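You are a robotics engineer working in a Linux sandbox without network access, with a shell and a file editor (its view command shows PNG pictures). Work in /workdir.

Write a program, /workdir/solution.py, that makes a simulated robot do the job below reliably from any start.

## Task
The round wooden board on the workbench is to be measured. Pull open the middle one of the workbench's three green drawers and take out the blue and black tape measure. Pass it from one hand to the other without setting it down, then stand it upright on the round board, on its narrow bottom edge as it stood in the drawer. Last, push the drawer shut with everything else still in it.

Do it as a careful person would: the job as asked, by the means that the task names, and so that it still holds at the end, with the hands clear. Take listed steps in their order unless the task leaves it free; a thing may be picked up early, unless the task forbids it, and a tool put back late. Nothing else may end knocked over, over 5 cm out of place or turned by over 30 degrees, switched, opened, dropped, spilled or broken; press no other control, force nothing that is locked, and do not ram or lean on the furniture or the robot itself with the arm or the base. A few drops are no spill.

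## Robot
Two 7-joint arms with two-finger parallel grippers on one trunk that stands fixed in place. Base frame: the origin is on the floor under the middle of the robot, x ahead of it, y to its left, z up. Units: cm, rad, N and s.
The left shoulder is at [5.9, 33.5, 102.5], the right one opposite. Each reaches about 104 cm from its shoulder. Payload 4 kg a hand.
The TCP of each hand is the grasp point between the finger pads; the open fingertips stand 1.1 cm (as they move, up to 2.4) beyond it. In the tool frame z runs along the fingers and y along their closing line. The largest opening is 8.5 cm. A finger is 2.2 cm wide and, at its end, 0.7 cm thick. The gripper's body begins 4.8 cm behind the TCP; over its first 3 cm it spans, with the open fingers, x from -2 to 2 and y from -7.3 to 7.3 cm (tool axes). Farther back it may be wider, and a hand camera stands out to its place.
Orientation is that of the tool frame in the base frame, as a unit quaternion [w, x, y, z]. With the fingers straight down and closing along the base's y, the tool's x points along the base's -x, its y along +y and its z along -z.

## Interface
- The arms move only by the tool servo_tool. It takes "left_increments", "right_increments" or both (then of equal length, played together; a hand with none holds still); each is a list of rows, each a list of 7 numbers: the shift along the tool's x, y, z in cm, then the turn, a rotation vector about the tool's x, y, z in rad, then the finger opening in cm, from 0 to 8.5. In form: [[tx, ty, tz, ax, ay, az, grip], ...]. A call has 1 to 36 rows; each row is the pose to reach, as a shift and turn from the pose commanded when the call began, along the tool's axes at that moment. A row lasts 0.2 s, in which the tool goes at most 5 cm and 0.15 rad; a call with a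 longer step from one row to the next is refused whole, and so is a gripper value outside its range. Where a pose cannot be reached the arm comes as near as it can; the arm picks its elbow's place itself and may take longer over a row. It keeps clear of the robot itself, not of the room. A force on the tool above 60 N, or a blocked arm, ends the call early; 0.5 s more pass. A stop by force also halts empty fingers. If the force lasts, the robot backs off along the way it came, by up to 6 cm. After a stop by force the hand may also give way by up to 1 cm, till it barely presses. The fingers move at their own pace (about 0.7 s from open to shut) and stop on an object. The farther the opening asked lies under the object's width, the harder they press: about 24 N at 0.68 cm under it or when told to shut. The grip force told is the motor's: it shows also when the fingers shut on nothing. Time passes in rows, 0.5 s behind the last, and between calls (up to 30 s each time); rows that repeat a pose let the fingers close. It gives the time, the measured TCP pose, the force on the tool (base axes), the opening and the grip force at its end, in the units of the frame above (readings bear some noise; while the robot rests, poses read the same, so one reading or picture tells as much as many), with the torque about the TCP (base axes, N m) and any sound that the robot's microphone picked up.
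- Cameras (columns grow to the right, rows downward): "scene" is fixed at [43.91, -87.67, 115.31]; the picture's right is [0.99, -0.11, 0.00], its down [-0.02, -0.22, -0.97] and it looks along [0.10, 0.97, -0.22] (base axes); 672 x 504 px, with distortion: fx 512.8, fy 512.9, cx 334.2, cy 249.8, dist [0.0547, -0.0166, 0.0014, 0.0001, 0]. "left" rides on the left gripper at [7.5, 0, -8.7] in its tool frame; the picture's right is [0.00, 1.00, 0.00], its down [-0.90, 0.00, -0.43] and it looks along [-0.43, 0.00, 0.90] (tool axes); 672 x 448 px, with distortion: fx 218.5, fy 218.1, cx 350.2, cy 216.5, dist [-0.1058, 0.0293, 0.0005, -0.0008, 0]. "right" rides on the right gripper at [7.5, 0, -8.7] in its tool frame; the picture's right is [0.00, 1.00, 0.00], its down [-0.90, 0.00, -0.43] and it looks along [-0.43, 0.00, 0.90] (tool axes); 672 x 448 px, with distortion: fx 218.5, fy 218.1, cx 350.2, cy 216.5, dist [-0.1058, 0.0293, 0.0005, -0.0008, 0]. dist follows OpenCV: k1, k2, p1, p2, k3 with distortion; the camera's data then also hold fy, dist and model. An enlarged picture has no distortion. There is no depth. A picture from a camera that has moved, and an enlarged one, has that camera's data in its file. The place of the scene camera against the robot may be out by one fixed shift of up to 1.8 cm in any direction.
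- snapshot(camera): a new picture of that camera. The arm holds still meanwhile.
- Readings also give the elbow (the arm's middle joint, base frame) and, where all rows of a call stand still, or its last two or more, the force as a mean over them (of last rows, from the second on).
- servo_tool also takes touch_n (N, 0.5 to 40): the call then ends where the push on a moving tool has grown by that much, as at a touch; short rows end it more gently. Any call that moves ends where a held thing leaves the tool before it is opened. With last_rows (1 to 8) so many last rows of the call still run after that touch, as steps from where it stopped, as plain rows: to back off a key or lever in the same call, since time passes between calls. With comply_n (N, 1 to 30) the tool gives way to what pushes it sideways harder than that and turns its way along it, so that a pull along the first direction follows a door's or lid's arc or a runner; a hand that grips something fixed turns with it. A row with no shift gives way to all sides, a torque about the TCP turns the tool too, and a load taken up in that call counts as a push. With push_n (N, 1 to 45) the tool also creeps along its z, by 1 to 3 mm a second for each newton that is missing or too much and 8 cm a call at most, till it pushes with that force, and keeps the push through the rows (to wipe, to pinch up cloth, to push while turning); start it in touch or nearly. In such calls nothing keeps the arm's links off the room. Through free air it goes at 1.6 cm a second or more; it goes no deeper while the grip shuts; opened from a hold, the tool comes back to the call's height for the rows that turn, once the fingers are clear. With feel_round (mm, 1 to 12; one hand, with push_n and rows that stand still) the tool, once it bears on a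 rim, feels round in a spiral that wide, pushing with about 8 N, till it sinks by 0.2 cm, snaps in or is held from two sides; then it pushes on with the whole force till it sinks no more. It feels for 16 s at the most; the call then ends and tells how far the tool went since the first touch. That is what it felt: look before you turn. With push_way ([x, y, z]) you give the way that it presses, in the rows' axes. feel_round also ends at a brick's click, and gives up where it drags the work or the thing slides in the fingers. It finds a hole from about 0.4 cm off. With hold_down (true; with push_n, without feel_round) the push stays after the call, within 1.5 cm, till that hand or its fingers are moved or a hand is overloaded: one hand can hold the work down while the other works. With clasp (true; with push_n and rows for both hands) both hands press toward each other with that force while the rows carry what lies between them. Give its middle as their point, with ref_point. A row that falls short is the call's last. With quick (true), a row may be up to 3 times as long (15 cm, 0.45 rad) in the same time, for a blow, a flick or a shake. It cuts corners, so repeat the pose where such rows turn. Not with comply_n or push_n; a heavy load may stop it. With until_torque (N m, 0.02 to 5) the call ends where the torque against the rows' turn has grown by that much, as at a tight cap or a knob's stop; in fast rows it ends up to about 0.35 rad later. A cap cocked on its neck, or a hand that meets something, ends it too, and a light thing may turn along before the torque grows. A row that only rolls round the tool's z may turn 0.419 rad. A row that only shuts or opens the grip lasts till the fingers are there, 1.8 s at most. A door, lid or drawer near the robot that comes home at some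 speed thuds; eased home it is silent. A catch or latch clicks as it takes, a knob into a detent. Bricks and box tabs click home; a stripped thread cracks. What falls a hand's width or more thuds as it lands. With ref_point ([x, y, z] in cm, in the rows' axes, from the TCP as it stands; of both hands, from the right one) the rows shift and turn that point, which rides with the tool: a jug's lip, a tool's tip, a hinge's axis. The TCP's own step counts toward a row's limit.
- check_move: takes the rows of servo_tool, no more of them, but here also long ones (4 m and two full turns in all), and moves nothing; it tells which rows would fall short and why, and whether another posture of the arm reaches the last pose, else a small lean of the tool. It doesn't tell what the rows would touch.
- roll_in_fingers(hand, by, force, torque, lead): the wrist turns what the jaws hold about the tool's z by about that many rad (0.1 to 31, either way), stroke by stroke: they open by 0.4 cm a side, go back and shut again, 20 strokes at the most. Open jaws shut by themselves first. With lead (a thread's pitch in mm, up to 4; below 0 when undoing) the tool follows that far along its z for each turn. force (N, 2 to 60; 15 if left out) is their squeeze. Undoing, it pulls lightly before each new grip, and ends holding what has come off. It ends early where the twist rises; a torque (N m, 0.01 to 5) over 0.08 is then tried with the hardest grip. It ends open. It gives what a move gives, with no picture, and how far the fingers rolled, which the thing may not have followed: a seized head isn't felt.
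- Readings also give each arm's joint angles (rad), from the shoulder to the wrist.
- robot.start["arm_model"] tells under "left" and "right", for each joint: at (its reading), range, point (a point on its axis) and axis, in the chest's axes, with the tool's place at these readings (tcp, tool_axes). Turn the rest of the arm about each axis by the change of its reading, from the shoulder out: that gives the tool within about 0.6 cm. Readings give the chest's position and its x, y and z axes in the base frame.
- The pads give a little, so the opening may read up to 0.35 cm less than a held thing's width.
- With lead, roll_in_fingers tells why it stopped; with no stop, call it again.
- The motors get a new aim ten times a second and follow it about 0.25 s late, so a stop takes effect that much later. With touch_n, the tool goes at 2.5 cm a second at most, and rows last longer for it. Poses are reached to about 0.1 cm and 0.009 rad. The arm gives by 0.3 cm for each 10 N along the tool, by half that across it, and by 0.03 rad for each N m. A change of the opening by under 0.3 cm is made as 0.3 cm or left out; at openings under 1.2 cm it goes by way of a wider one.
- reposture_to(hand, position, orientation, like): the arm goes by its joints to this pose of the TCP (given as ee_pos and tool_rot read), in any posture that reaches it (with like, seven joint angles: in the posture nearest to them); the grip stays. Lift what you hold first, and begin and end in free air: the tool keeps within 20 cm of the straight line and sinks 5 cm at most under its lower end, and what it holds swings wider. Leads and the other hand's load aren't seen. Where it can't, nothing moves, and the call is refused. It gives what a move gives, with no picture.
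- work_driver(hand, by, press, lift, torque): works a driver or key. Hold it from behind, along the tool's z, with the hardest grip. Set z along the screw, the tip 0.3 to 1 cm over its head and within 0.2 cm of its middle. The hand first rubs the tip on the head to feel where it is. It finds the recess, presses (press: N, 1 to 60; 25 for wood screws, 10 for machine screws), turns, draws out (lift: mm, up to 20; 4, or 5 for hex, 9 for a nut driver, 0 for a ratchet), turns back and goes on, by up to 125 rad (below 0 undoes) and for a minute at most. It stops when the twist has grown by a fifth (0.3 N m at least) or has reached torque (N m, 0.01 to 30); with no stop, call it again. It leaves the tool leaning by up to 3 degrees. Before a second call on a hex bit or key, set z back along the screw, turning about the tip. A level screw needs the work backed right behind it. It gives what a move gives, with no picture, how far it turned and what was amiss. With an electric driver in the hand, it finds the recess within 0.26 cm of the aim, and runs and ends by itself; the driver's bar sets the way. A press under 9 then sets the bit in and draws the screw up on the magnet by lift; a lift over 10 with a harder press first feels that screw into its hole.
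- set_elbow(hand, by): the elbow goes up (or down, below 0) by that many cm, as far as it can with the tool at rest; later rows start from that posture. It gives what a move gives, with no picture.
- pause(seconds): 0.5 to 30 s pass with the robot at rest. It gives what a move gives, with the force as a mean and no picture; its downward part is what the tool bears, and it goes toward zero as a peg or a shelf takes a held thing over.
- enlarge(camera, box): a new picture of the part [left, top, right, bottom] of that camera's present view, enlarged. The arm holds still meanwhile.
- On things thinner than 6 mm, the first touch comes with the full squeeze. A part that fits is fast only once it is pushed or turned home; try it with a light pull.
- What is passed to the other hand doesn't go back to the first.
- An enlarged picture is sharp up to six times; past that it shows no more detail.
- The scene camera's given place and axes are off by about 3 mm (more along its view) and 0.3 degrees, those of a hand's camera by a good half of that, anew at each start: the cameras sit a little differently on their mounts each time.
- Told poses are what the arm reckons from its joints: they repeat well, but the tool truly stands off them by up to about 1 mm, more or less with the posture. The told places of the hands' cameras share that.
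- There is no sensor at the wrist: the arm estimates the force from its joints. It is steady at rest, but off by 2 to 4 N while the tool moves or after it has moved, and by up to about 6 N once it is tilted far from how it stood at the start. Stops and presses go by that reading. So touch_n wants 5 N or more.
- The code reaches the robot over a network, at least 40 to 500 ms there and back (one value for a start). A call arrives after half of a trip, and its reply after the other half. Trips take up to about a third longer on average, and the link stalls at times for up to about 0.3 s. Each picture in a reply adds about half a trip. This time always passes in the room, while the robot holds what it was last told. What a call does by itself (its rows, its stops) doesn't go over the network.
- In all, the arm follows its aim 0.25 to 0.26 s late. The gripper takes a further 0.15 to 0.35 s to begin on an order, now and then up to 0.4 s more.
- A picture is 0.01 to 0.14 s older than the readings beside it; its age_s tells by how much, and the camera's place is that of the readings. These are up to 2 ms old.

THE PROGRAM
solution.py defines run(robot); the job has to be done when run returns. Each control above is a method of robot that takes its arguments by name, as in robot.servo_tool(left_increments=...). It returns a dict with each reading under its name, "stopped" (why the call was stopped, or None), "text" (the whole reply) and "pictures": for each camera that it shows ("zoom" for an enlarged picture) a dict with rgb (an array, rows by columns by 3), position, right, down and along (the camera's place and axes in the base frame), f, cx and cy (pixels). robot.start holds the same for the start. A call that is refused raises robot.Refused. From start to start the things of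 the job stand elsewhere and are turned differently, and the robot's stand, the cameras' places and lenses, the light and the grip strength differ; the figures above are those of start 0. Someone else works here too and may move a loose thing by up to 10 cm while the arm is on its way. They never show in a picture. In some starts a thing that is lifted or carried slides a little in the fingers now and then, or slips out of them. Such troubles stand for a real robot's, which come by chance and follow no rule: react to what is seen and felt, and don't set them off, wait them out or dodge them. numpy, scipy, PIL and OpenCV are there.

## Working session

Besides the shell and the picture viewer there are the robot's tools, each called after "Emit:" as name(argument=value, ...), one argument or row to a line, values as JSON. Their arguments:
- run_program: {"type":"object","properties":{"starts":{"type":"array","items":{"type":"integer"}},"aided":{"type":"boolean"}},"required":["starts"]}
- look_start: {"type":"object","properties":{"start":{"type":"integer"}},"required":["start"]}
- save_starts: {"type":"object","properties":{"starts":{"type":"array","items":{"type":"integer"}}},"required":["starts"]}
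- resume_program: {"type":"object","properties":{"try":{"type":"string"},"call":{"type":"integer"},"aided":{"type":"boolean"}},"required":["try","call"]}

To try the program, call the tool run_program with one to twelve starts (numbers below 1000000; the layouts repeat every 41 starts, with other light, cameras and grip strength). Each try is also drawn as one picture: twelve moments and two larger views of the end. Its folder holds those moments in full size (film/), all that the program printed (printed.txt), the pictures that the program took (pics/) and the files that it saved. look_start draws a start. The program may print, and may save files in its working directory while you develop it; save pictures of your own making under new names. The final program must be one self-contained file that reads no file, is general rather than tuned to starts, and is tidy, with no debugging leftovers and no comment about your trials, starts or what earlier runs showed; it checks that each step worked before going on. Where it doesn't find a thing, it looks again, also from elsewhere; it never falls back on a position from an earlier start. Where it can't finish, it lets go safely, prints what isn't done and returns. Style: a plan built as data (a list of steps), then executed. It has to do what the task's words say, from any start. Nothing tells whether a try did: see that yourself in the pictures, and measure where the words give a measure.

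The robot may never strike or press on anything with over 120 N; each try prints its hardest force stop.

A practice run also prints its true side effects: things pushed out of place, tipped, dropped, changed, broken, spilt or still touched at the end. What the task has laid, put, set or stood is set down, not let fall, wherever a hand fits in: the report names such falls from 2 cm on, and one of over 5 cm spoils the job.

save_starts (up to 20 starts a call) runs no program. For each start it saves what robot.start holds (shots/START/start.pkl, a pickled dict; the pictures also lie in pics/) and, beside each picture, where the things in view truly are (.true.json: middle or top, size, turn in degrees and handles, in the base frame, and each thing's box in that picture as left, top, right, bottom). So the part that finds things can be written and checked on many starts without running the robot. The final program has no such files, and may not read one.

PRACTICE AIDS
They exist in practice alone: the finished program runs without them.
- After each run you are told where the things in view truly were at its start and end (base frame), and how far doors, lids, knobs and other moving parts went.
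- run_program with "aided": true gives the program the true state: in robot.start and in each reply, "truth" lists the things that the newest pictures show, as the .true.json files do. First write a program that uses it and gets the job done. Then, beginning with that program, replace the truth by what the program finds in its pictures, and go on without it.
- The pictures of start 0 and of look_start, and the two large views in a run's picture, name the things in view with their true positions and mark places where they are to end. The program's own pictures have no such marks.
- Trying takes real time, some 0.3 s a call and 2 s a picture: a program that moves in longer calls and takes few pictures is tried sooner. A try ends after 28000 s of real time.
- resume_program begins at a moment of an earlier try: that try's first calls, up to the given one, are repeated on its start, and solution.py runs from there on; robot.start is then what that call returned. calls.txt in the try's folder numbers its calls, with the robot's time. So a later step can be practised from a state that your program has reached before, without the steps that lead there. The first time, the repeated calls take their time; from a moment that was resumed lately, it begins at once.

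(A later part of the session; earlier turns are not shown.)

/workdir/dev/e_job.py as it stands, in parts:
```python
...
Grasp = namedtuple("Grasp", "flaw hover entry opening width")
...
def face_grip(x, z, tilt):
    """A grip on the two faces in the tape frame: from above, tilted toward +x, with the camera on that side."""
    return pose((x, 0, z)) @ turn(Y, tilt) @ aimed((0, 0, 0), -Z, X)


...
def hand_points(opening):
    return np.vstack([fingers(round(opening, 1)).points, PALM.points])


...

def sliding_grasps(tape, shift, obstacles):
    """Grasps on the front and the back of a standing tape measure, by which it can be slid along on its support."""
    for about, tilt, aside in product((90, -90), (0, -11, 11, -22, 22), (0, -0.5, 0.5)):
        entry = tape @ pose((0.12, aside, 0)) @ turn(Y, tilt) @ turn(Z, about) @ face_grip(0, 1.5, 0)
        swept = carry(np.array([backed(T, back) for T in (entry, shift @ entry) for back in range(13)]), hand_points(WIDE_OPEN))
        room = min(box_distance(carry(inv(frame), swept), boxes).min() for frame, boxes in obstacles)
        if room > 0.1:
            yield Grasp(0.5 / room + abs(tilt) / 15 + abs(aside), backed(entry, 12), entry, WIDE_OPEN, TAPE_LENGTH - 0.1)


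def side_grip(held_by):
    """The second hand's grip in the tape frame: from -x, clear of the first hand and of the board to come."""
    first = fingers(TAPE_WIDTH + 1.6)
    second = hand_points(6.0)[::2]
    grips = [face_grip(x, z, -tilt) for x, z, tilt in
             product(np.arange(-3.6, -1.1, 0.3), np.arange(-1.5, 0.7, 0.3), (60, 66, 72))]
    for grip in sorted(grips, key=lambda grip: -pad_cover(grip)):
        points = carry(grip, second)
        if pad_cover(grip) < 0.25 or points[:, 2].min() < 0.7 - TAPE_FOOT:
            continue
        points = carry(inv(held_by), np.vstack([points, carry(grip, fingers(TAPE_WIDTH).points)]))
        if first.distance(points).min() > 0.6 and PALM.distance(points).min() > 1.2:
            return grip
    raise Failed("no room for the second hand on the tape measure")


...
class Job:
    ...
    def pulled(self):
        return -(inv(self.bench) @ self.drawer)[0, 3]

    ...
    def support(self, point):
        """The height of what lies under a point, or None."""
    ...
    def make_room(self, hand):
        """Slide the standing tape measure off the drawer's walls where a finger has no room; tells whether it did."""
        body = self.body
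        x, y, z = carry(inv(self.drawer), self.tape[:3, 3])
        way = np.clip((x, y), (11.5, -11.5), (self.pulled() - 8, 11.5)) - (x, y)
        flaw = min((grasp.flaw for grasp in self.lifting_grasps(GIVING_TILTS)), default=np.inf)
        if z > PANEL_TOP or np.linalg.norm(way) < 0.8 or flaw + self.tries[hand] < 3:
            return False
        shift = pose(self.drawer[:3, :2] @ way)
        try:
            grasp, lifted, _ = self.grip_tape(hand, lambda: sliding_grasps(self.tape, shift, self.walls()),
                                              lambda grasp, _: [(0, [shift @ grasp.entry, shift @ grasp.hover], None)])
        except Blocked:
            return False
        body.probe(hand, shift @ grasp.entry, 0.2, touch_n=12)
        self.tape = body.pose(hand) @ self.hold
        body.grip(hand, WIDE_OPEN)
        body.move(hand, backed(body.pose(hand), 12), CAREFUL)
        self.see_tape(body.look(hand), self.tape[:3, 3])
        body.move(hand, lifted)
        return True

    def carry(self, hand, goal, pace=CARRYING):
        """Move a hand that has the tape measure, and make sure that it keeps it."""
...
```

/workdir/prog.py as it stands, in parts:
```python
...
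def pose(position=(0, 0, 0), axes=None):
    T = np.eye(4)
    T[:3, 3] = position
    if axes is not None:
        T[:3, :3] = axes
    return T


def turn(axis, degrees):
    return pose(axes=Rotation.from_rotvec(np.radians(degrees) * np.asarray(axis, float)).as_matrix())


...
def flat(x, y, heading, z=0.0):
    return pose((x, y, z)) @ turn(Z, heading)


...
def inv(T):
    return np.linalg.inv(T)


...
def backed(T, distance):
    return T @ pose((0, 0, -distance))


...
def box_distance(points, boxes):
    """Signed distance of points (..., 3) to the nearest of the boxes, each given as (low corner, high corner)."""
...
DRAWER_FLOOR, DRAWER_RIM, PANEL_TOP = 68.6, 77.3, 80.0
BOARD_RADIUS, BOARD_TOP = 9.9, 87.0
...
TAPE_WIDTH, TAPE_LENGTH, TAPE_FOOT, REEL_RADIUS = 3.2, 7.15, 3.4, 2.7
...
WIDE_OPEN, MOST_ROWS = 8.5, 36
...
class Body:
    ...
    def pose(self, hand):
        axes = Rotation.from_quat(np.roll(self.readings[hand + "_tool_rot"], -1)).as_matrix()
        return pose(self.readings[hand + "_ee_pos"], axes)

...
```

```bash
cd /workdir; cat dev/d_body.py dev/trailer.py dev/mock.py dev/all.sh dev/build.sh dev/dev.sh dev/off.py; cat dev/tapes.json
```

```text
# ---------------------------------------------------------------- moving

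FREE, CARRYING, CAREFUL, FEELING = 3.5, 2.0, 0.8, 0.2  # cm a row
WIDE_OPEN, MOST_ROWS = 8.5, 36

Option = namedtuple("Option", "hand penalty poses detail", defaults=[None])
Route = namedtuple("Route", "cost option posture")


class Body:
    """The robot: its newest readings, its pictures, and moves that keep clear of the known obstacles."""

    def __init__(self, robot):
        self.robot, self.readings = robot, robot.start
        self.arms = {hand: Arm(robot.start, hand) for hand in HANDS}
        self.orders = dict.fromkeys(HANDS, WIDE_OPEN)
        self.aims = {hand: self.pose(hand) for hand in HANDS}
        self.obstacles = {"trunk": (np.eye(4), TRUNK)}
        self.wood = {}

    def pose(self, hand):
        axes = Rotation.from_quat(np.roll(self.readings[hand + "_tool_rot"], -1)).as_matrix()
        return pose(self.readings[hand + "_ee_pos"], axes)

    def joints(self, hand):
        return np.array([self.readings[hand + "_joint angles"]], float)

    def opening(self, hand):
        return self.readings[hand + "_gripper_width"]

    def view(self, reply, camera):
        parts = {hand: fingers(round(self.opening(hand), 1)).parts + PALM.parts[:1] for hand in HANDS}
        view = View(reply["pictures"][camera], self.wood.get(camera))
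        return view.hide(carry(self.pose(hand), part) for hand in HANDS for part in parts[hand])

    def look(self, camera):
        return self.view(self.robot.snapshot(camera=camera), camera)

    def servo(self, hand, rows, **more):
        rows = [[*map(float, row), float(self.orders[hand])] for row in rows]
        self.readings = self.robot.servo_tool(**{hand + "_increments": rows}, **more)

    def grip(self, hand, opening):
        """Open or shut the fingers; gives the opening that they reach."""
        self.orders[hand] = opening
        self.servo(hand, np.zeros((4, 6)))
        return self.opening(hand)

    def probe(self, hand, goal, pace, **more):
        """Go straight toward a pose till something stops the hand; gives the distance that is left."""
        for _ in range(3):
            way = as_row(inv(self.aims[hand]) @ goal)
            count = int(max(np.linalg.norm(way[:3]) / pace, np.linalg.norm(way[3:]) / min(0.13, 0.06 * pace))) + 1
            self.servo(hand, np.outer(np.arange(1, count + 1)[:MOST_ROWS] / count, way), **more)
            self.aims[hand] = self.pose(hand)
            if self.readings["stopped"] or count <= MOST_ROWS:
                break
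        left = gap(self.pose(hand), goal)[0]
        # Rows count from the commanded pose, and a loaded arm stays a little behind it.
        if np.linalg.norm(self.readings[hand + "_force"]) > 6 and left < 1.2 and not self.readings["stopped"]:
            self.aims[hand] = goal
        return left

    def move(self, hand, goal, pace=FREE):
        if self.probe(hand, goal, pace) > 1.2 or gap(self.pose(hand), goal)[1] > 0.08:
            raise Failed(f"the {hand} hand did not get through: {self.readings['stopped'] or 'out of reach'}")

    def swing(self, hand, posture):
        """Go to a posture by the joints, in short stretches."""
        start = self.joints(hand)[0]
        for q in np.linspace(start, posture, int(np.abs(posture - start).max() / 1.3) + 2)[1:]:
            T = self.arms[hand].forward(q[None])[0][0]
            self.readings = self.robot.reposture_to(
                hand=hand, position=T[:3, 3].tolist(), like=q.tolist(),
                orientation=np.roll(Rotation.from_matrix(T[:3, :3]).as_quat(), 1).tolist())
            self.aims[hand] = self.pose(hand)
            if self.readings["stopped"] or np.abs(self.joints(hand) - q).max() > 0.4:
                raise Failed(f"the {hand} arm did not take the posture asked")

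    def leaned_back(self, hand, T, degrees):
        """A tool pose with the wrist leaned toward the shoulder, which lengthens the reach."""
        across = unit(np.cross(T[:3, 3] - self.arms[hand].shoulder, Z))
        return pose(T[:3, 3], (turn(across, degrees) @ T)[:3, :3])

    def strain(self, hand, q, with_hand=False, with_other=True):
        """What postures cost for being near a joint's end, an obstacle or the other arm; infinite if too near."""
        arm, count = self.arms[hand], None if with_hand else ARM_BALLS
        balls = arm.balls(q)[:, :count]
        room = [box_distance(carry(inv(frame), balls), boxes) for name, (frame, boxes) in self.obstacles.items()
                if with_hand or name != "drawer"]
        if with_other:
            others = self.arms[OTHER[hand]].balls(self.joints(OTHER[hand]))[0]
            room.append((cdist(balls.reshape(-1, 3), others) - BALL_RADII).min(1).reshape(len(q), -1) - 1)
        clearance = (np.min(room, 0) - BALL_RADII[:count]).min(1)
        margins = np.array([clearance / 8, arm.slack(q) / 0.4, (np.abs(q[:, 3]) - 0.2) / 0.6])
        cost = (4 * ramp(margins, 1, 0) ** 2).sum(0) + ramp(np.abs(q[:, 5]), 0.4, 0) + ramp(balls[:, 3, 2], 125, 90)
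        return np.where(margins.min(0) > 0.15, cost, np.inf)

    def comfort(self, hand, goal):
        """The strain of the best posture for a pose, wherever the other arm may be."""
        q = self.arms[hand].postures(goal, (-50, -25, 0, 25, 50))
        return self.strain(hand, q, with_other=False).min() if len(q) else np.inf

    def trace(self, hand, q, starts, ends, **checks):
        """Follow straight ways as the servo would; gives the postures at their ends and the worst strain on each."""
        ways = as_row(inv(starts) @ ends)
        count = int(max(np.linalg.norm(ways[:, :3], axis=1).max() / 5, np.linalg.norm(ways[:, 3:], axis=1).max() / 0.2)) + 1
        q, worst = q.copy(), np.zeros(len(q))
        for share in np.arange(1, count + 1) / count:
            live = np.isfinite(worst)
            if live.any():
                q[live], miss = self.arms[hand].approach(q[live], starts[live] @ from_rows(share * ways[live]), 2)
                worst[live] = np.maximum(worst[live], np.where(miss < 5e-3, self.strain(hand, q[live], **checks), np.inf))
        return q, worst

    def routes(self, hand, options, straight=False, with_other=True):
        """The ways to run through the options' poses, cheapest first; their first pose is in free air."""
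        if not options:
            return []
        poses, now = np.array([option.poses for option in options]), self.joints(hand)
        owners = np.arange(len(options))
        q, cost = self.trace(hand, now.repeat(len(options), 0), np.array([self.pose(hand)] * len(options)), poses[:, 0],
                             with_hand=not straight, with_other=with_other)
        if not straight:
            found = [self.arms[hand].postures(first) for first in poses[:, 0]]
            postures = np.vstack(found)
            swings = [self.strain(hand, now + share * (postures - now), True, with_other)
                      for share in np.linspace(0.05, 1, 20) if len(postures)]
            owners = np.append(owners, np.repeat(owners, [len(each) for each in found]))
            q, cost = np.vstack([q, postures]), np.append(cost, np.max(swings, 0) + 1 if swings else [])
        cost = 0.3 * cost + 0.2 * np.abs(q - now).max(1) + np.array([option.penalty for option in options])[owners]
        kept = np.flatnonzero(np.isfinite(cost))
        ends, worst = q[kept], np.zeros(len(kept))
        for stretch in range(1, poses.shape[1]):
            if not len(kept):
                return []
            ends, strain = self.trace(hand, ends, *poses[owners[kept], stretch - 1:stretch + 1].swapaxes(0, 1),
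                                      with_other=with_other)
            live = np.isfinite(strain)
            kept, ends, worst = kept[live], ends[live], np.maximum(worst, strain)[live]
        return sorted((Route(cost[k] + strain, options[owners[k]], q[k] if k >= len(options) else None)
                       for k, strain in zip(kept, worst)), key=lambda route: route.cost)

    def choose(self, options, straight=False):
        """The routes of both hands through the options, cheapest first."""
        routes = [route for hand in HANDS
                  for route in self.routes(hand, [option for option in options if option.hand == hand], straight)]
        if not routes:
            raise Blocked("no clear way for the arm")
        return sorted(routes, key=lambda route: route.cost)

    def begin(self, options):
        """Take a hand to the first pose of the option that suits it best; gives that option."""
        for skipped in (0, 3, 6):
            _, option, posture = self.choose(options)[:skipped + 1][-1]
            with suppress(self.robot.Refused):
                if posture is None:
                    self.move(option.hand, option.poses[0])
                else:
                    self.swing(option.hand, posture)
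                return option
        raise Blocked("the arm finds no way")

    def rise(self, hand):
        """Lift a hand straight up out of the drawer or off the bench."""
        for _ in range(4):
            if np.isfinite(self.strain(hand, self.joints(hand), True, False)[0]):
                return
            self.probe(hand, raised(self.pose(hand), 6), CARRYING)

    def make_way(self, hand, places):
        """Rest a hand high up on its own side, away from these places."""
        def crowding(point):
            return 8 * ramp(level_distance(places, point).min(), 45, 15)

        self.rise(hand)
        if self.pose(hand)[2, 3] > 100 and crowding(self.pose(hand)[:3, 3]) < 1:
            return
        shoulder = self.arms[hand].shoulder
        rests = [flat(*shoulder[:2], np.sign(shoulder[1]) * outward) @ aimed((38, 0, 110), -Z, camera_side)
                 for outward in range(-20, 101, 20) for camera_side in (X, Y, -X, -Y)]
        self.orders[hand] = WIDE_OPEN
        self.begin([Option(hand, crowding(rest[:3, 3]), [rest]) for rest in rests])


# ================================================================ development wrapper
import pickle as _pickle
np.set_printoptions(precision=2, suppress=True, linewidth=200)
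_LOG, _SHOTS, _STATE = [], [], {"truth": {}}
VERBOSE = False


def _say(*a, show=False):
    line = f"[{_STATE.get('n', 0)} {_STATE.get('t', 0):.0f}s] " + " ".join(map(str, a))
    _LOG.append(line)
    if VERBOSE or show:
        print(line)


class _Proxy:
    def __init__(s, r):
        s.r, s.start, s.Refused, s.n = r, r.start, r.Refused, 0
        s.note(r.start)

    def note(s, reply):
        if reply.get("pictures"):
            _STATE["truth"] = {t["name"]: t for t in reply.get("truth", [])}

    def __getattr__(s, name):
        def call(**kw):
            s.n += 1
            _STATE["n"] = s.n
            if s.n > 260:
                raise RuntimeError("budget")
            try:
                reply = getattr(s.r, name)(**kw)
            except s.Refused as e:
                _say("REFUSED", name, str(e)[:150], show=True)
                raise
            _STATE["t"] = reply.get("t", _STATE.get("t", 0))
            s.note(reply)
            extra = [l for l in reply["text"].split("\n") if l and not l.startswith(("left_", "right_", "chest", "t:", "taken")) and "joints allow" not in l]
            if name == "snapshot":
                b = _STATE["job"].body
                _SHOTS.append(dict(n=s.n, cam=kw["camera"], pic={k: v for k, v in reply["pictures"][kw["camera"]].items() if k != "rgb"}, truth=_STATE["truth"],
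                                   readings={k: v for k, v in b.readings.items() if k not in ("pictures", "arm_model")},
                                   known={k: np.copy(v) for k, v in vars(_STATE["job"]).items() if isinstance(v, np.ndarray)}, step=_STATE.get("step")))
            else:
                h = kw.get("hand") or ("left" if "left_increments" in kw else "right")
                _LOG.append(f"    {s.n} {name[:4]} {h[0]} p={np.array(reply[h + '_ee_pos'])} w={reply['left_gripper_width']},{reply['right_gripper_width']} F={np.array(reply[h + '_force'])} q={np.array(reply[h + '_joint angles'])}")
                if extra:
                    _say(name[:4], h, " | ".join(extra)[:260], show=not ("touch_n" in kw and kw["touch_n"] in (6, 16)))
            return reply
        return call


def _true(name):
    return next((t for k, t in _STATE["truth"].items() if name in k), None)


def _tape_error(T):
    t = _true("tape")
    if t is None:
        return ""
    return f"err {(np.array(t['centre']) - T[:3, 3]) @ T[:3, :3]} yaw {(heading_of(T[:3, 0]) - t['yaw'] + 180) % 360 - 180:.0f} tilt {np.degrees(np.arccos(np.clip(T[2, 2], -1, 1))):.0f}/{t['tilt']}"


def _hook(name, report):
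    plain = getattr(Job, name)

    def hooked(job, *a, **k):
        before = None if job.hold is None else job.hold.copy()
        out = _STATE["out"] = plain(job, *a, **k)
        _say(name, report(job, before, *a))
        return out
    setattr(Job, name, hooked)


def _rel(job):
    if job.tape is None:
        return "NONE"
    T = inv(job.drawer) @ job.tape
    return f"{T[:3, 3]} {heading_of(T[:3, 0]):.0f} up={T[2, 2]:.0f} " + _tape_error(job.tape)


_hook("see_tape", lambda job, *a: _rel(job))
_hook("see_drawer", lambda job, *a: f"{_STATE['out']} s={job.pulled():.2f} " + (f"err {np.array(_true('drawer')['handles'][0][:2]) - job.drawer[:2, 3]}" if _true("drawer") else ""))
_hook("see_board", lambda job, before, view, share: f"{_STATE['out']} {share} {job.board} " + (f"err {(np.array(_true('board')['centre']) - job.board)[:2]}" if _true("board") and job.board is not None else ""))
_hook("see_hold", lambda job, before, hand, *a: f"moved {as_row(inv(before) @ job.hold)[[0, 2, 4]] * (1, 1, 57.3)} " + _tape_error(job.body.pose(hand) @ job.hold) + " prior " + _tape_error(job.body.pose(hand) @ before))
_plain_init = Job.__init__


def _init(job, robot):
    _STATE["job"] = job
    _plain_init(job, robot)


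Job.__init__ = _init


def _named(name, step):
    def go(job, *a):
        _STATE["step"] = name
        _say("==", name)
        return step(job, *a)
    return go


PLAN = [(name, _named(name, step), *rest) for name, step, *rest in PLAN]
_plain_run = run


def run(robot):
    try:
        _plain_run(_Proxy(robot))
    finally:
        open("log.txt", "w").write("\n".join(_LOG) + "\n")
        _pickle.dump(_SHOTS, open("shots.pkl", "wb"))
# kinematic stand-in for the robot: checks the planning over layouts without the simulator
import sys,pickle,json,os,time,traceback
sys.path.insert(0,'/workdir')
import prog; prog._say=lambda *a:0
from prog import *
np.set_printoptions(precision=2,suppress=True,linewidth=200)
TAPES={0:(9.9,12.8,178),2:(12.7,9.1,-2),4:(10.4,12.5,-155),5:(11.6,12.2,160),6:(10.4,11.5,-176),8:(16.5,4.9,91),9:(13,8.8,-177),10:(15.2,8.3,-89),12:(16.1,-7.3,93),17:(13.5,11.9,138),18:(11.2,12.2,-100)}
if os.path.exists('/workdir/dev/tapes.json'): TAPES.update({int(k):v for k,v in json.load(open('/workdir/dev/tapes.json')).items()})
BOARDS={1:(73.5,-9.5),7:(93.5,-12.5),11:(87.6,.2),16:(93.5,-2.5),22:(86.5,-7.5),26:(71.3,48.3),35:(88,.5),39:(81,3.5)}
for i in range(41):
    f=f'/workdir/shots/{i}/pics/000_scene.true.json'
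    if os.path.exists(f): BOARDS[i]=[t for t in json.load(open(f))['things'] if 'board' in t['name']][0]['centre'][:2]
    BOARDS[i]=np.array([*BOARDS[i],87.])
class Mock:
    class Refused(Exception): pass
    def __init__(s,i):
        s.start=pickle.load(open(f'/workdir/shots/{i}/start.pkl','rb')); s.arm={h:Arm(s.start,h) for h in HANDS}
        s.q={h:np.array([s.start[h+'_joint angles']]) for h in HANDS}; s.w={h:8.5 for h in HANDS}; s.t=0; s.n=0; s.job=None; s.log=[]; s.hist=[]
    def reply(s,stopped=None):
        s.n+=1
        if s.n>300: raise RuntimeError('budget')
        r={'stopped':stopped,'t':s.t}
        for h in HANDS:
            T=s.arm[h].forward(s.q[h])[0][0]; r[h+'_ee_pos']=T[:3,3]; r[h+'_tool_rot']=np.roll(Rotation.from_matrix(T[:3,:3]).as_quat(),1)
            r[h+'_joint angles']=s.q[h][0]; r[h+'_gripper_width']=s.w[h]; r[h+'_force']=[0,0,0]
        s.hist.append({h:s.q[h].copy() for h in HANDS})
        return r
    def servo_tool(s,left_increments=None,right_increments=None,touch_n=None):
        h='left' if left_increments else 'right'; rows=np.array(left_increments or right_increments); assert len(rows)<=36
        T0=s.arm[h].forward(s.q[h])[0][0]; s.t+=.5; st=None
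        if touch_n in (6,16): rows=rows[:int(len(rows)*.6)]; st='force'
        for row in rows:
            q,miss=s.arm[h].approach(s.q[h],T0@from_rows(row[None,:6]),3); s.t+=.2
            if miss[0]>5e-3 or s.arm[h].slack(q)[0]<0: s.log.append(f'short {h} {q[0]}'); break
            s.q[h]=q
        g=rows[-1,6]; s.w[h]=g if g else (1.0 if T0[2,3]<73.5 and s.w[h]<3.5 else 3.2 if s.w[h]>3 else s.w[h])
        return s.reply(st)
    def reposture_to(s,hand,position,orientation,like):
        s.t+=3.3*np.abs(s.q[hand]-like).max(); s.q[hand]=np.array([like]); return s.reply()
    def snapshot(s,camera):
        s.t+=.4; return {'pictures':{camera:s.start['pictures'][camera]}}
def one(i,tape,verbose=False):
    m=Mock(i); job=Job(m); m.job=job; t0=time.time(); notes=[]
    def see_tape(view,e=None):
        job.tape=job.drawer@flat(*tape,DRAWER_FLOOR+TAPE_FOOT) if job.hold is None else flat(*job.board[:2],0,BOARD_TOP+TAPE_FOOT); return True
    job.see_tape=see_tape; job.see_drawer=lambda *a:True; job.see_hold=lambda *a:np.zeros(2)
    def see_board(*a):
        job.board=BOARDS[i]; return True
    job.see_board=see_board
    routes=job.body.routes; best=[]
    def logged(hand,options,*a,**k):
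        r=routes(hand,options,*a,**k)
        if options: best.append(f"{hand[0]}{r[0].cost:.1f}{'s' if r[0].posture is not None else ''}" if r else hand[0]+'-')
        return r
    job.body.routes=logged
    for name,step in PLAN:
        try:
            step(job); notes.append(step.__name__[:4]+':'+','.join(best)); best.clear()
            if step is Job.open_drawer: notes.append(f's={job.pulled():.0f}')
        except Failed as e:
            notes.append(f'FAILED {name}: {e} {best}')
            if verbose: traceback.print_exc()
            break
    print(i,tape,' '.join(notes[1:]),*m.log,f't={m.t:.0f} n={m.n} cpu={time.time()-t0:.0f}',flush=True)
    return m
if __name__=='__main__':
    keys=sorted(TAPES)
    for i in map(int,sys.argv[1:]): one(i,TAPES.get(i) or TAPES[keys[i%len(keys)]],len(sys.argv)==2)
cd /workdir; bash dev/build.sh; (timeout 560 python3 dev/mock.py $(seq 0 2 40) > /tmp/m0.txt 2>&1 &  timeout 560 python3 dev/mock.py $(seq 1 2 40) > /tmp/m1.txt 2>&1; wait); sort -n /tmp/m0.txt /tmp/m1.txt > /tmp/m.txt
#!/bin/bash
cd /workdir; cat dev/a_head.py dev/b_shapes.py dev/c_vision.py $(ls dev/d_body.py dev/e_job.py 2>/dev/null) > prog.py
cd /workdir; bash dev/build.sh; cat prog.py dev/trailer.py > solution.py
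import sys,pickle,glob,os,time,json
sys.path[:0]=['/workdir','/workdir/dev']
from prog import *
import viz
from PIL import Image
np.set_printoptions(precision=2,suppress=True,linewidth=200)
_W={}
def wood(d,bench):
    if bench is None: return {}
    if d not in _W:
        _W[d]={}
        for h in HANDS:
            pic=json.load(open(f'{d}/pics/000_{h}.json')); pic['rgb']=np.array(Image.open(f'{d}/pics/000_{h}.png').convert('RGB'))
            v=View(pic); T=pose(v.place,v.axes.T)@inv(CAMERA); v.hide(carry(T,p) for p in fingers(8.5).parts+PALM.parts[:1]); _W[d][h]=bench_warmth(v,bench)
    return _W[d]
def shots(pattern):
    for d in sorted(glob.glob('/workdir/runs/'+pattern)):
        if not os.path.exists(d+'/shots.pkl'): continue
        S=pickle.load(open(d+'/shots.pkl','rb')); F=[f for f in sorted(glob.glob(d+'/pics/*.png')) if '/000_' not in f]
        for s,f in zip(S,F):
            s['file']=f; s['name']=f.split('runs/')[1].replace('/pics','')[:-4]; s['pic']['rgb']=np.array(Image.open(f).convert('RGB'))
            b=Body.__new__(Body); b.readings=s['readings']; s['body']=b; b.wood=wood(d,s['known'].get('bench')); s['view']=b.view({'pictures':{s['cam']:s['pic']}},s['cam'])
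            j=Job.__new__(Job); j.body=b; j.hold=j.tape=None; vars(j).update(s['known']); s['job']=j
            s['true']=lambda n,s=s: next((t for k,t in s['truth'].items() if n in k),None)
            yield s
def sheet(ims,cols=4,w=500):
    fs=[]
    for k,im in enumerate(ims):
        fs.append(f'/tmp/v{k}.png'); cv2.imwrite(fs[-1],im[...,::-1] if im.ndim==3 else im)
    os.system(f'cd /workdir; python3 mont.py m.png {cols} {w} '+' '.join(fs))
def outline(s,T,im=None,col=(0,255,0),sc=2):
    P=carry(T,CASE); n=len(P)//2; B=carry(T,BUTTON); m=len(B)//2
    return viz.draw(s['pic'],[(P[k+o],P[(k+1)%n+o]) for o in (0,n) for k in range(n)]+[(B[k+o],B[(k+1)%m+o]) for o in (0,m) for k in range(m)],col=col,im=im,s=sc)
{"1": [14.3, 10.1, 60], "3": [13.6, 8.4, -169], "13": [12.4, 9.3, 130], "14": [10, 12.1, 68], "26": [15.9, -2.9, -92], "0": [9.9, 12.8, 178], "2": [12.7, 9.1, -2], "4": [10.4, 12.5, -155], "5": [11.6, 12.2, 160], "6": [10.4, 11.5, -176], "7": [10.6, 9.7, -17], "8": [16.5, 4.9, 91], "9": [13, 8.8, -177], "10": [15.2, 8.3, -89], "11": [10.4, 12.1, 118], "12": [16.1, -7.3, 93], "16": [10.9, 7.6, 172], "17": [13.5, 11.9, 138], "18": [11.2, 12.2, -100], "19": [12, 9.9, 90], "20": [13.92, 7.51, -19.0], "21": [10.04, 11.77, -62.0], "22": [13.3, 13.91, 171.0], "23": [12.37, 7.89, 28.0], "24": [13.43, 12.14, 159.0], "25": [14.5, 11.26, 132.0], "27": [11.27, 11.67, -172.0], "28": [16.09, 13.08, -168.0], "15": [11.48, 11.14, 119.0]}
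```

```bash
cd /workdir; python3 - <<'E'
import re
p='dev/e_job.py'; s=open(p).read()
old=s[s.index('def sliding_grasps'):s.index('def side_grip')]
new='''def sliding_grasps(tape, shift, obstacles):
    """Grasps on the front and the back of a standing tape measure, by which it can be slid along on its support."""
    points = hand_points(WIDE_OPEN)[::2]
    for about, tilt, aside, z in product((90, -90), (0, -4, 4, -8, 8, -13, 13, -20, 20), (0, -0.6, 0.6), (1.5, 2.0)):
        entry = tape @ pose((0.12, aside, 0)) @ turn(Y, tilt) @ turn(Z, about) @ face_grip(0, z, 0)
        swept = carry(np.array([backed(T, back) for T in (entry, shift @ entry) for back in range(0, 13, 2)]), points)
        room = min(box_distance(carry(inv(frame), swept), boxes).min() for frame, boxes in obstacles)
        if room > 0.15:
            yield Grasp(0.5 / room + abs(tilt) / 15 + abs(aside) + z, backed(entry, 12), entry, WIDE_OPEN, TAPE_LENGTH - 0.2)


'''
s=s.replace(old,new)
s=s.replace("way = np.clip((x, y), (11.5, -11.5), (self.pulled() - 8, 11.5)) - (x, y)","way = np.clip((x, y), (10, -11.5), (np.inf, 11.5)) - (x, y)")
open(p,'w').write(s)
p='dev/mock.py'; s=open(p).read()
s=s.replace("""        job.tape=job.drawer@flat(*tape,DRAWER_FLOOR+TAPE_FOOT) if job.hold is None else flat(*job.board[:2],0,BOARD_TOP+TAPE_FOOT); return True""",
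"""        if job.hold is None: job.tape=job.drawer@flat(*tape,DRAWER_FLOOR+TAPE_FOOT)
        elif job.meeting is None: job.tape=job.tape if job.tape is not None else job.last_seen
        else: job.tape=flat(*job.board[:2],0,BOARD_TOP+TAPE_FOOT)
        job.last_seen=job.tape; return True""")
s=s.replace("3.2 if s.w[h]>3 else s.w[h])","7.0 if s.w[h]==8.5 else 3.2 if s.w[h]>3 else s.w[h])")
open(p,'w').write(s)
E
bash dev/build.sh; python3 dev/mock.py 22; python3 dev/mock.py 28;  python3 dev/mock.py 14; python3 dev/mock.py 0
```

```text
22 [13.3, 13.91, 171.0] find:l3.0,r2.8 open:l4.7,r1.1,l0.2,r0.5 s=28 take:r0.2,l4.4,r1.9s,l4.1 pass:r0.9s stan:l0.3,r1.5,r1.3 clea:r0.6 shut:l2.0s,r1.0 clea:r0.3 t=149 n=64 cpu=11
28 [16.09, 13.08, -168.0] find:l2.9,r1.5 open:l2.8,r-,r0.3,l0.6 s=23 take:l4.0,r1.5s,l3.6 pass:r0.7s stan:l0.8,r0.9,r0.5 clea:r0.5 shut:l1.3s,r1.7 clea:l0.4 t=143 n=64 cpu=10
14 [10, 12.1, 68] find:l3.7s,r3.8 open:l1.0,r-,l1.3s s=30 take:r5.5s,l14.1 pass:r2.6s stan:l0.4,r1.3,r1.2 clea:r0.3 shut:l0.8,r- clea:l0.3 t=137 n=55 cpu=6
0 [9.9, 12.8, 178] find:l4.1,r1.9 open:l1.1,r1.8,r0.3,l0.5 s=28 take:r1.7s,l5.3 pass:r0.9 stan:l0.2,r1.8,r1.8 clea:r0.2 shut:l1.2s,r2.1s clea:l0.4 t=123 n=52 cpu=9
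```

```bash
cd /workdir; bash dev/dev.sh
```

```text
(no output)
```

Emit:
run_program(
  starts=[22,28,55,29,30,31,32,33,34,35,36,37],
  aided=true,
)

```text
start 22: the program ran to its end; ended at 197 s after 76 calls; force stops 0; side effects: none; picture: runs/015_start22/film.png
truly, at the start (base frame, cm): 
truly, at the end (base frame, cm): measuring drawer middle [76.9, 8.0, 71.5], slid to -0.0 (shut 0.0, open 32.0); tape measure middle [86.6, -7.0, 90.3], turned -162.0 degrees; cherry cheese board middle [86.8, -7.3, 86.0], turned -160.0 degrees
truly, parts that move: measuring drawer slides from 0 (shut) to 320 (open) mm: 274.1 at the start, -0 to 274.1 on the way, -0 at the end; calliper leg turns from 0 (shut) to 70 (open) degrees: 0 at the start, 0 to 0 on the way, 0 at the end; abrasives drawer slides from 0 (shut) to 320 (open) mm: 0 at the start, 0 to 0 on the way, 0 at the end; finishes cupboard door turns from 0 (shut) to 105 (open) degrees: 0 at the start, 0 to 0 on the way, 0 at the end; lathe parts drawer slides from 0 (shut) to 320 (open) mm: 0 at the start, 0 to 0 on the way, 0 at the end; belt door turns from 0 (shut) to 85 (open) degrees: 0 at the start, 0 to 0 on the way, 0 at the end
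Done.

start 28: the program ran to its end; ended at 203 s after 79 calls; force stops 0; side effects: none; picture: runs/015_start28/film.png
truly, at the start (base frame, cm): measuring drawer middle [71.9, -2.0, 71.5], slid to 0.0 (shut 0.0, open 32.0); cherry cheese board middle [70.3, -21.4, 86.0], turned 90.0 degrees; hand brush middle [81.5, -48.9, 88.9], turned 92.0 degrees; lathe parts drawer middle [71.9, -39.2, 71.5], slid to 0.0 (shut 0.0, open 32.0)
truly, at the end (base frame, cm): measuring drawer middle [71.9, -2.0, 71.5], slid to 0.01 (shut 0.0, open 32.0); tape measure middle [69.8, -21.5, 90.3], turned 31.0 degrees; cherry cheese board middle [70.3, -21.4, 86.0], turned 90.0 degrees; rest clamp lever middle [58.3, 72.2, 95.0], turned to 0.0 degrees (shut 0.0, open 70.0); tool rest middle [55.4, 78.4, 103.6], turned to -0.0 degrees (shut -30.0, open 10.0); hook magnet middle [29.0, 81.6, 107.7], turned 0.0 degrees; red-capped centre marker middle [25.5, 80.2, 107.2], turned 0.0 degrees; hex key middle [28.5, 80.6, 97.4], turned 0.0 degrees; steel drift pin middle [24.2, 78.4, 93.2], turned 0.0 degrees; base clamp lever middle [57.8, 70.3, 80.6], turned to 0.0 degrees (shut 0.0, open 60.0); round magnet middle [30.0, 81.8, 88.4], turned 0.0 degrees; speed dial middle [20.9, 83.6, 117.5], turned to 54.0 degrees (shut 0.0, open 270.0)
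truly, parts that move: measuring drawer slides from 0 (shut) to 320 (open) mm: 0 at the start, 0 to 224.8 on the way, 0.1 at the end; lathe parts drawer slides from 0 (shut) to 320 (open) mm: 0 at the start, 0 to 0 on the way, 0 at the end; rest clamp lever turns from 0 (shut) to 70 (open) degrees: 0 at the start, 0 to 0 on the way, 0 at the end; tool rest turns from -30 (shut) to 10 (open) degrees: -0 at the start, -0 to -0 on the way, -0 at the end; base clamp lever turns from 0 (shut) to 60 (open) degrees: 0 at the start, 0 to 0 on the way, 0 at the end; speed dial turns from 0 (shut) to 270 (open) degrees: 54 at the start, 54 to 54 on the way, 54 at the end
Done.

start 55: the program ran to its end; ended at 160 s after 66 calls; force stops 0; side effects: none; picture: runs/015_start55/film.png
truly, at the start (base frame, cm): measuring drawer middle [95.4, 0.8, 71.5], slid to 0.0 (shut 0.0, open 32.0); cherry cheese board middle [92.5, -19.1, 86.0], turned 36.0 degrees; hand brush middle [69.0, -39.2, 88.9], turned 47.0 degrees
truly, at the end (base frame, cm): measuring drawer middle [95.4, 0.8, 71.5], slid to 0.0 (shut 0.0, open 32.0); tape measure middle [93.1, -19.2, 90.3], turned 150.0 degrees; cherry cheese board middle [92.5, -19.1, 86.0], turned 36.0 degrees
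truly, parts that move: measuring drawer slides from 0 (shut) to 320 (open) mm: 0 at the start, 0 to 293.6 on the way, 0 at the end; lathe parts drawer slides from 0 (shut) to 320 (open) mm: 0 at the start, 0 to 0 on the way, 0 at the end; calliper leg turns from 0 (shut) to 70 (open) degrees: 0 at the start, 0 to 0 on the way, 0 at the end
Done.

start 29: the program ran to its end; ended at 181 s after 67 calls; force stops 0; side effects: none; picture: runs/015_start29/film.png
truly, at the start (base frame, cm): measuring drawer middle [71.9, 13.0, 71.5], slid to -0.0 (shut 0.0, open 32.0); cherry cheese board middle [88.3, -4.9, 86.0], turned 1.0 degrees
truly, at the end (base frame, cm): measuring drawer middle [71.6, 13.0, 71.5], slid to 0.28 (shut 0.0, open 32.0); tape measure middle [88.6, -5.3, 90.3], turned 20.0 degrees; cherry cheese board middle [88.3, -4.9, 86.0], turned 1.0 degrees; hand brush middle [81.5, -33.9, 88.9], turned 92.0 degrees
truly, parts that move: measuring drawer slides from 0 (shut) to 320 (open) mm: -0 at the start, -0 to 224.8 on the way, 2.8 at the end; lathe parts drawer slides from 0 (shut) to 320 (open) mm: 0 at the start, 0 to 0 on the way, 0 at the end; belt door turns from 0 (shut) to 85 (open) degrees: 0 at the start, 0 to 0 on the way, 0 at the end; belt tension lever turns from 0 (shut) to 22 (open) degrees: -0 at the start, -0 to -0 on the way, -0 at the end
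Done.

start 30: the program ran to its end; ended at 170 s after 62 calls; force stops 0; side effects: none; picture: runs/015_start30/film.png
truly, at the start (base frame, cm): measuring drawer middle [76.9, 8.0, 71.5], slid to 0.0 (shut 0.0, open 32.0); cherry cheese board middle [81.1, -3.1, 86.0], turned -179.0 degrees
truly, at the end (base frame, cm): measuring drawer middle [76.7, 8.0, 71.5], slid to 0.14 (shut 0.0, open 32.0); tape measure middle [81.0, -3.1, 90.3], turned -138.0 degrees; cherry cheese board middle [81.1, -3.1, 86.0], turned -179.0 degrees; red-capped centre marker middle [30.5, 90.2, 107.2], turned 0.0 degrees; hook magnet middle [34.0, 91.6, 107.7], turned 0.0 degrees; hex key middle [33.5, 90.6, 97.4], turned 0.0 degrees; steel drift pin middle [29.2, 88.4, 93.2], turned 0.0 degrees; speed dial middle [26.0, 93.6, 117.5], turned to 54.0 degrees (shut 0.0, open 270.0); belt door middle [16.8, 92.4, 103.0], turned to 0.0 degrees (shut 0.0, open 85.0); tool rest middle [60.4, 88.3, 103.6], turned to -0.0 degrees (shut -30.0, open 10.0); rest clamp lever middle [63.3, 82.2, 95.0], turned to 0.0 degrees (shut 0.0, open 70.0); round magnet middle [35.0, 91.8, 88.4], turned 0.0 degrees; start button middle [18.0, 95.1, 118.8], slid to -0.0 (shut 0.0, open 0.4); stop button middle [13.0, 95.1, 118.8], slid to -0.0 (shut 0.0, open 0.4)
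truly, parts that move: measuring drawer slides from 0 (shut) to 320 (open) mm: 0 at the start, 0 to 275 on the way, 1.4 at the end; lathe parts drawer slides from 0 (shut) to 320 (open) mm: 0 at the start, 0 to 0 on the way, 0 at the end; speed dial turns from 0 (shut) to 270 (open) degrees: 54 at the start, 54 to 54 on the way, 54 at the end; belt door turns from 0 (shut) to 85 (open) degrees: 0 at the start, 0 to 0 on the way, 0 at the end; tool rest turns from -30 (shut) to 10 (open) degrees: -0 at the start, -0 to -0 on the way, -0 at the end; rest clamp lever turns from 0 (shut) to 70 (open) degrees: 0 at the start, 0 to 0 on the way, 0 at the end; start button slides from 0 (shut) to 4 (open) mm: -0 at the start, -0 to -0 on the way, -0 at the end; stop button slides from 0 (shut) to 4 (open) mm: -0 at the start, -0 to -0 on the way, -0 at the end
Done.

start 31: the program ran to its end; ended at 185 s after 67 calls; force stops 0; side effects: none; picture: runs/015_start31/film.png
truly, at the start (base frame, cm): measuring drawer middle [71.9, 3.0, 71.5], slid to 0.0 (shut 0.0, open 32.0); cherry cheese board middle [88.5, -10.0, 86.0], turned -164.0 degrees
truly, at the end (base frame, cm): measuring drawer middle [71.9, 3.0, 71.5], slid to -0.0 (shut 0.0, open 32.0); tape measure middle [88.5, -10.1, 90.3], turned 16.0 degrees; cherry cheese board middle [88.5, -10.0, 86.0], turned -164.0 degrees; rest clamp lever middle [58.3, 77.2, 95.0], turned to 0.0 degrees (shut 0.0, open 70.0); tool rest middle [55.4, 83.3, 103.6], turned to -0.0 degrees (shut -30.0, open 10.0); base clamp lever middle [57.8, 75.3, 80.6], turned to 0.0 degrees (shut 0.0, open 60.0); hand brush middle [81.5, -44.0, 88.9], turned 92.0 degrees
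truly, parts that move: measuring drawer slides from 0 (shut) to 320 (open) mm: 0 at the start, 0 to 224 on the way, -0 at the end; tool rest turns from -30 (shut) to 10 (open) degrees: -0 at the start, -0 to -0 on the way, -0 at the end; rest clamp lever turns from 0 (shut) to 70 (open) degrees: 0 at the start, 0 to 0 on the way, 0 at the end; base clamp lever turns from 0 (shut) to 60 (open) degrees: 0 at the start, 0 to 0 on the way, 0 at the end; calliper leg turns from 0 (shut) to 70 (open) degrees: 0 at the start, 0 to 0 on the way, 0 at the end; abrasives drawer slides from 0 (shut) to 320 (open) mm: 0 at the start, 0 to 0 on the way, 0 at the end; finishes cupboard door turns from 0 (shut) to 105 (open) degrees: 0 at the start, 0 to 0 on the way, 0 at the end; lathe parts drawer slides from 0 (shut) to 320 (open) mm: 0 at the start, 0 to 0 on the way, 0 at the end
Done.

start 32: the program ran to its end; ended at 284 s after 112 calls; force stops 0; side effects: none; picture: runs/015_start32/film.png
truly, at the start (base frame, cm): measuring drawer middle [71.9, 13.0, 71.5], slid to 0.0 (shut 0.0, open 32.0); cherry cheese board middle [82.8, -1.9, 86.0], turned 148.0 degrees
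truly, at the end (base frame, cm): measuring drawer middle [71.9, 13.0, 71.5], slid to -0.0 (shut 0.0, open 32.0); tape measure middle [82.8, -1.9, 90.3], turned -158.0 degrees; cherry cheese board middle [82.8, -1.9, 86.0], turned 148.0 degrees
truly, parts that move: measuring drawer slides from 0 (shut) to 320 (open) mm: 0 at the start, 0 to 224.1 on the way, -0 at the end; lathe parts drawer slides from 0 (shut) to 320 (open) mm: 0 at the start, 0 to 0 on the way, 0 at the end; abrasives drawer slides from 0 (shut) to 320 (open) mm: 0 at the start, 0 to 0 on the way, 0 at the end; belt door turns from 0 (shut) to 85 (open) degrees: 0 at the start, 0 to 0 on the way, 0 at the end; belt tension lever turns from 0 (shut) to 22 (open) degrees: -0 at the start, -0 to -0 on the way, -0 at the end
[39 106s] serv left stopped in row 6 (left hand): the held thing left the tool; the commanded pose is now the measured one
take the tape measure out: the tape measure slipped from the left hand
[57 142s] serv left stopped in row 13 (left hand): the held thing left the tool; the commanded pose is now the measured one
pass it to the other hand: the tape measure slipped from the left hand
Done.

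start 33: the program ran to its end; ended at 161 s after 66 calls; force stops 0; side effects: none; picture: runs/015_start33/film.png
truly, at the start (base frame, cm): measuring drawer middle [76.9, 13.0, 71.5], slid to 0.0 (shut 0.0, open 32.0); cherry cheese board middle [93.6, -3.0, 86.0], turned 81.0 degrees
truly, at the end (base frame, cm): measuring drawer middle [76.7, 13.0, 71.5], slid to 0.18 (shut 0.0, open 32.0); tape measure middle [94.0, -2.6, 90.3], turned -161.0 degrees; cherry cheese board middle [93.6, -3.0, 86.0], turned 81.0 degrees; red-capped centre marker middle [30.5, 95.2, 107.2], turned 0.0 degrees; hook magnet middle [34.0, 96.6, 107.7], turned 0.0 degrees; belt door middle [16.8, 97.4, 103.0], turned to 0.0 degrees (shut 0.0, open 85.0); steel drift pin middle [29.2, 93.4, 93.2], turned 0.0 degrees; hex key middle [33.5, 95.6, 97.4], turned 0.0 degrees; start button middle [18.0, 100.1, 118.8], slid to -0.0 (shut 0.0, open 0.4); stop button middle [13.0, 100.1, 118.8], slid to -0.0 (shut 0.0, open 0.4); lathe spindle middle [15.1, 110.0, 108.0], turned to -0.0 degrees (shut 0.0, open 360.0)
truly, parts that move: measuring drawer slides from 0 (shut) to 320 (open) mm: 0 at the start, 0 to 274 on the way, 1.8 at the end; lathe parts drawer slides from 0 (shut) to 320 (open) mm: 0 at the start, 0 to 0 on the way, 0 at the end; abrasives drawer slides from 0 (shut) to 320 (open) mm: 0 at the start, 0 to 0 on the way, 0 at the end; speed dial turns from 0 (shut) to 270 (open) degrees: 54 at the start, 54 to 54 on the way, 54 at the end; rest clamp lever turns from 0 (shut) to 70 (open) degrees: 0 at the start, 0 to 0 on the way, 0 at the end; tool rest turns from -30 (shut) to 10 (open) degrees: -0 at the start, -0 to -0 on the way, -0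 at the end; belt door turns from 0 (shut) to 85 (open) degrees: 0 at the start, 0 to 0 on the way, 0 at the end; calliper leg turns from 0 (shut) to 70 (open) degrees: 0 at the start, 0 to 0 on the way, 0 at the end
Done.

start 34: the program ran to its end; ended at 41 s after 16 calls; force stops 0; side effects: none; picture: runs/015_start34/film.png
truly, at the start (base frame, cm): measuring drawer middle [71.9, 3.0, 71.5], slid to -0.0 (shut 0.0, open 32.0); cherry cheese board middle [87.9, -11.8, 86.0], turned -89.0 degrees
truly, at the end (base frame, cm): measuring drawer middle [49.5, 3.0, 71.5], slid to 22.41 (shut 0.0, open 32.0); tape measure middle [49.7, 16.6, 71.9], turned 171.0 degrees; cherry cheese board middle [87.9, -11.8, 86.0], turned -89.0 degrees; rest clamp lever middle [58.3, 77.2, 95.0], turned to 0.0 degrees (shut 0.0, open 70.0); base clamp lever middle [57.8, 75.3, 80.6], turned to 0.0 degrees (shut 0.0, open 60.0); hand brush middle [81.5, -44.0, 88.9], turned 92.0 degrees
truly, parts that move: measuring drawer slides from 0 (shut) to 320 (open) mm: -0 at the start, -0 to 224.1 on the way, 224.1 at the end; rest clamp lever turns from 0 (shut) to 70 (open) degrees: 0 at the start, 0 to 0 on the way, 0 at the end; base clamp lever turns from 0 (shut) to 60 (open) degrees: 0 at the start, 0 to 0 on the way, 0 at the end
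take the tape measure out: the tape measure could not be gripped
take the tape measure out: the tape measure could not be gripped
take the tape measure out: the tape measure could not be gripped
take the tape measure out: the tape measure could not be gripped
Not done: take the tape measure out; pass it to the other hand; stand it on the round board; move the hands away; push the drawer shut; clear the hands

start 35: the program ran to its end; ended at 165 s after 63 calls; force stops 0; side effects: none; picture: runs/015_start35/film.png
truly, at the start (base frame, cm): 
truly, at the end (base frame, cm): measuring drawer middle [71.9, 13.0, 71.5], slid to 0.0 (shut 0.0, open 32.0); tape measure middle [88.9, 1.1, 90.3], turned -41.0 degrees; cherry cheese board middle [89.0, 0.8, 86.0], turned 86.0 degrees; tool rest middle [55.4, 93.3, 103.6], turned to -0.0 degrees (shut -30.0, open 10.0); rest clamp lever middle [58.3, 87.2, 95.0], turned to 0.0 degrees (shut 0.0, open 70.0); hand brush middle [81.5, -34.0, 88.9], turned 92.0 degrees
truly, parts that move: measuring drawer slides from 0 (shut) to 320 (open) mm: 0 at the start, 0 to 225.1 on the way, 0 at the end; lathe parts drawer slides from 0 (shut) to 320 (open) mm: 0 at the start, 0 to 0 on the way, 0 at the end; abrasives drawer slides from 0 (shut) to 320 (open) mm: 0 at the start, 0 to 0 on the way, 0 at the end; rest clamp lever turns from 0 (shut) to 70 (open) degrees: 0 at the start, 0 to 0 on the way, 0 at the end; tool rest turns from -30 (shut) to 10 (open) degrees: -0 at the start, -0 to -0 on the way, -0 at the end; finishes cupboard door turns from 0 (shut) to 105 (open) degrees: 0 at the start, 0 to 0 on the way, 0 at the end
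Done.

start 36: the program ran to its end; ended at 178 s after 73 calls; force stops 0; side effects: none; picture: runs/015_start36/film.png
truly, at the start (base frame, cm): measuring drawer middle [71.9, -7.0, 71.5], slid to 0.0 (shut 0.0, open 32.0); cherry cheese board middle [87.7, -21.6, 86.0], turned 53.0 degrees; hand brush middle [81.5, -53.9, 88.9], turned 92.0 degrees; sanding disc middle [83.5, 10.0, 85.6], turned -91.0 degrees; disc tray middle [83.5, 10.0, 85.9], turned 90.0 degrees
truly, at the end (base frame, cm): measuring drawer middle [71.9, -7.0, 71.5], slid to -0.0 (shut 0.0, open 32.0); tape measure middle [88.0, -21.2, 90.3], turned 9.0 degrees; cherry cheese board middle [87.7, -21.6, 86.0], turned 53.0 degrees; rest clamp lever middle [58.3, 67.2, 95.0], turned to 0.0 degrees (shut 0.0, open 70.0); tool rest middle [55.4, 73.4, 103.6], turned to -0.0 degrees (shut -30.0, open 10.0); red-capped centre marker middle [25.5, 75.2, 107.2], turned 0.0 degrees; steel drift pin middle [24.2, 73.4, 93.2], turned 0.0 degrees; base clamp lever middle [57.8, 65.3, 80.6], turned to 0.0 degrees (shut 0.0, open 60.0); speed dial middle [20.9, 78.6, 117.5], turned to 54.0 degrees (shut 0.0, open 270.0); belt door middle [11.8, 77.4, 103.0], turned to 0.0 degrees (shut 0.0, open 85.0)
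truly, parts that move: measuring drawer slides from 0 (shut) to 320 (open) mm: 0 at the start, 0 to 231.4 on the way, -0 at the end; abrasives drawer slides from 0 (shut) to 320 (open) mm: 0 at the start, 0 to 0 on the way, 0 at the end; finishes cupboard door turns from 0 (shut) to 105 (open) degrees: 0 at the start, 0 to 0 on the way, 0 at the end; rest clamp lever turns from 0 (shut) to 70 (open) degrees: 0 at the start, 0 to 0 on the way, 0 at the end; tool rest turns from -30 (shut) to 10 (open) degrees: -0 at the start, -0 to -0 on the way, -0 at the end; lathe parts drawer slides from 0 (shut) to 320 (open) mm: 0 at the start, 0 to 0 on the way, 0 at the end; base clamp lever turns from 0 (shut) to 60 (open) degrees: 0 at the start, 0 to 0 on the way, 0 at the end; belt door turns from 0 (shut) to 85 (open) degrees: 0 at the start, 0 to 0 on the way, 0 at the end
Done.

start 37: the program ran to its end; ended at 156 s after 60 calls; force stops 0; side effects: none; picture: runs/015_start37/film.png
truly, at the start (base frame, cm): measuring drawer middle [71.9, -2.0, 71.5], slid to 0.0 (shut 0.0, open 32.0); cherry cheese board middle [71.5, -10.6, 86.0], turned -172.0 degrees
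truly, at the end (base frame, cm): measuring drawer middle [71.9, -2.0, 71.5], slid to -0.0 (shut 0.0, open 32.0); tape measure middle [71.9, -10.5, 90.3], turned 59.0 degrees; cherry cheese board middle [71.5, -10.6, 86.0], turned -172.0 degrees; rest clamp lever middle [58.3, 72.2, 95.0], turned to 0.0 degrees (shut 0.0, open 70.0); tool rest middle [55.4, 78.4, 103.6], turned to -0.0 degrees (shut -30.0, open 10.0); red-capped centre marker middle [25.5, 80.2, 107.2], turned 0.0 degrees; hex key middle [28.5, 80.6, 97.4], turned 0.0 degrees; steel drift pin middle [24.2, 78.4, 93.2], turned 0.0 degrees; base clamp lever middle [57.8, 70.3, 80.6], turned to 0.0 degrees (shut 0.0, open 60.0); speed dial middle [20.9, 83.6, 117.5], turned to 54.0 degrees (shut 0.0, open 270.0)
truly, parts that move: measuring drawer slides from 0 (shut) to 320 (open) mm: 0 at the start, 0 to 226 on the way, -0 at the end; abrasives drawer slides from 0 (shut) to 320 (open) mm: 0 at the start, 0 to 0 on the way, 0 at the end; finishes cupboard door turns from 0 (shut) to 105 (open) degrees: 0 at the start, 0 to 0 on the way, 0 at the end; lathe parts drawer slides from 0 (shut) to 320 (open) mm: 0 at the start, 0 to 0 on the way, 0 at the end; rest clamp lever turns from 0 (shut) to 70 (open) degrees: 0 at the start, 0 to 0 on the way, 0 at the end; tool rest turns from -30 (shut) to 10 (open) degrees: -0 at the start, -0 to -0 on the way, -0 at the end; base clamp lever turns from 0 (shut) to 60 (open) degrees: 0 at the start, 0 to 0 on the way, 0 at the end; speed dial turns from 0 (shut) to 270 (open) degrees: 54 at the start, 54 to 54 on the way, 54 at the end
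Done.
```

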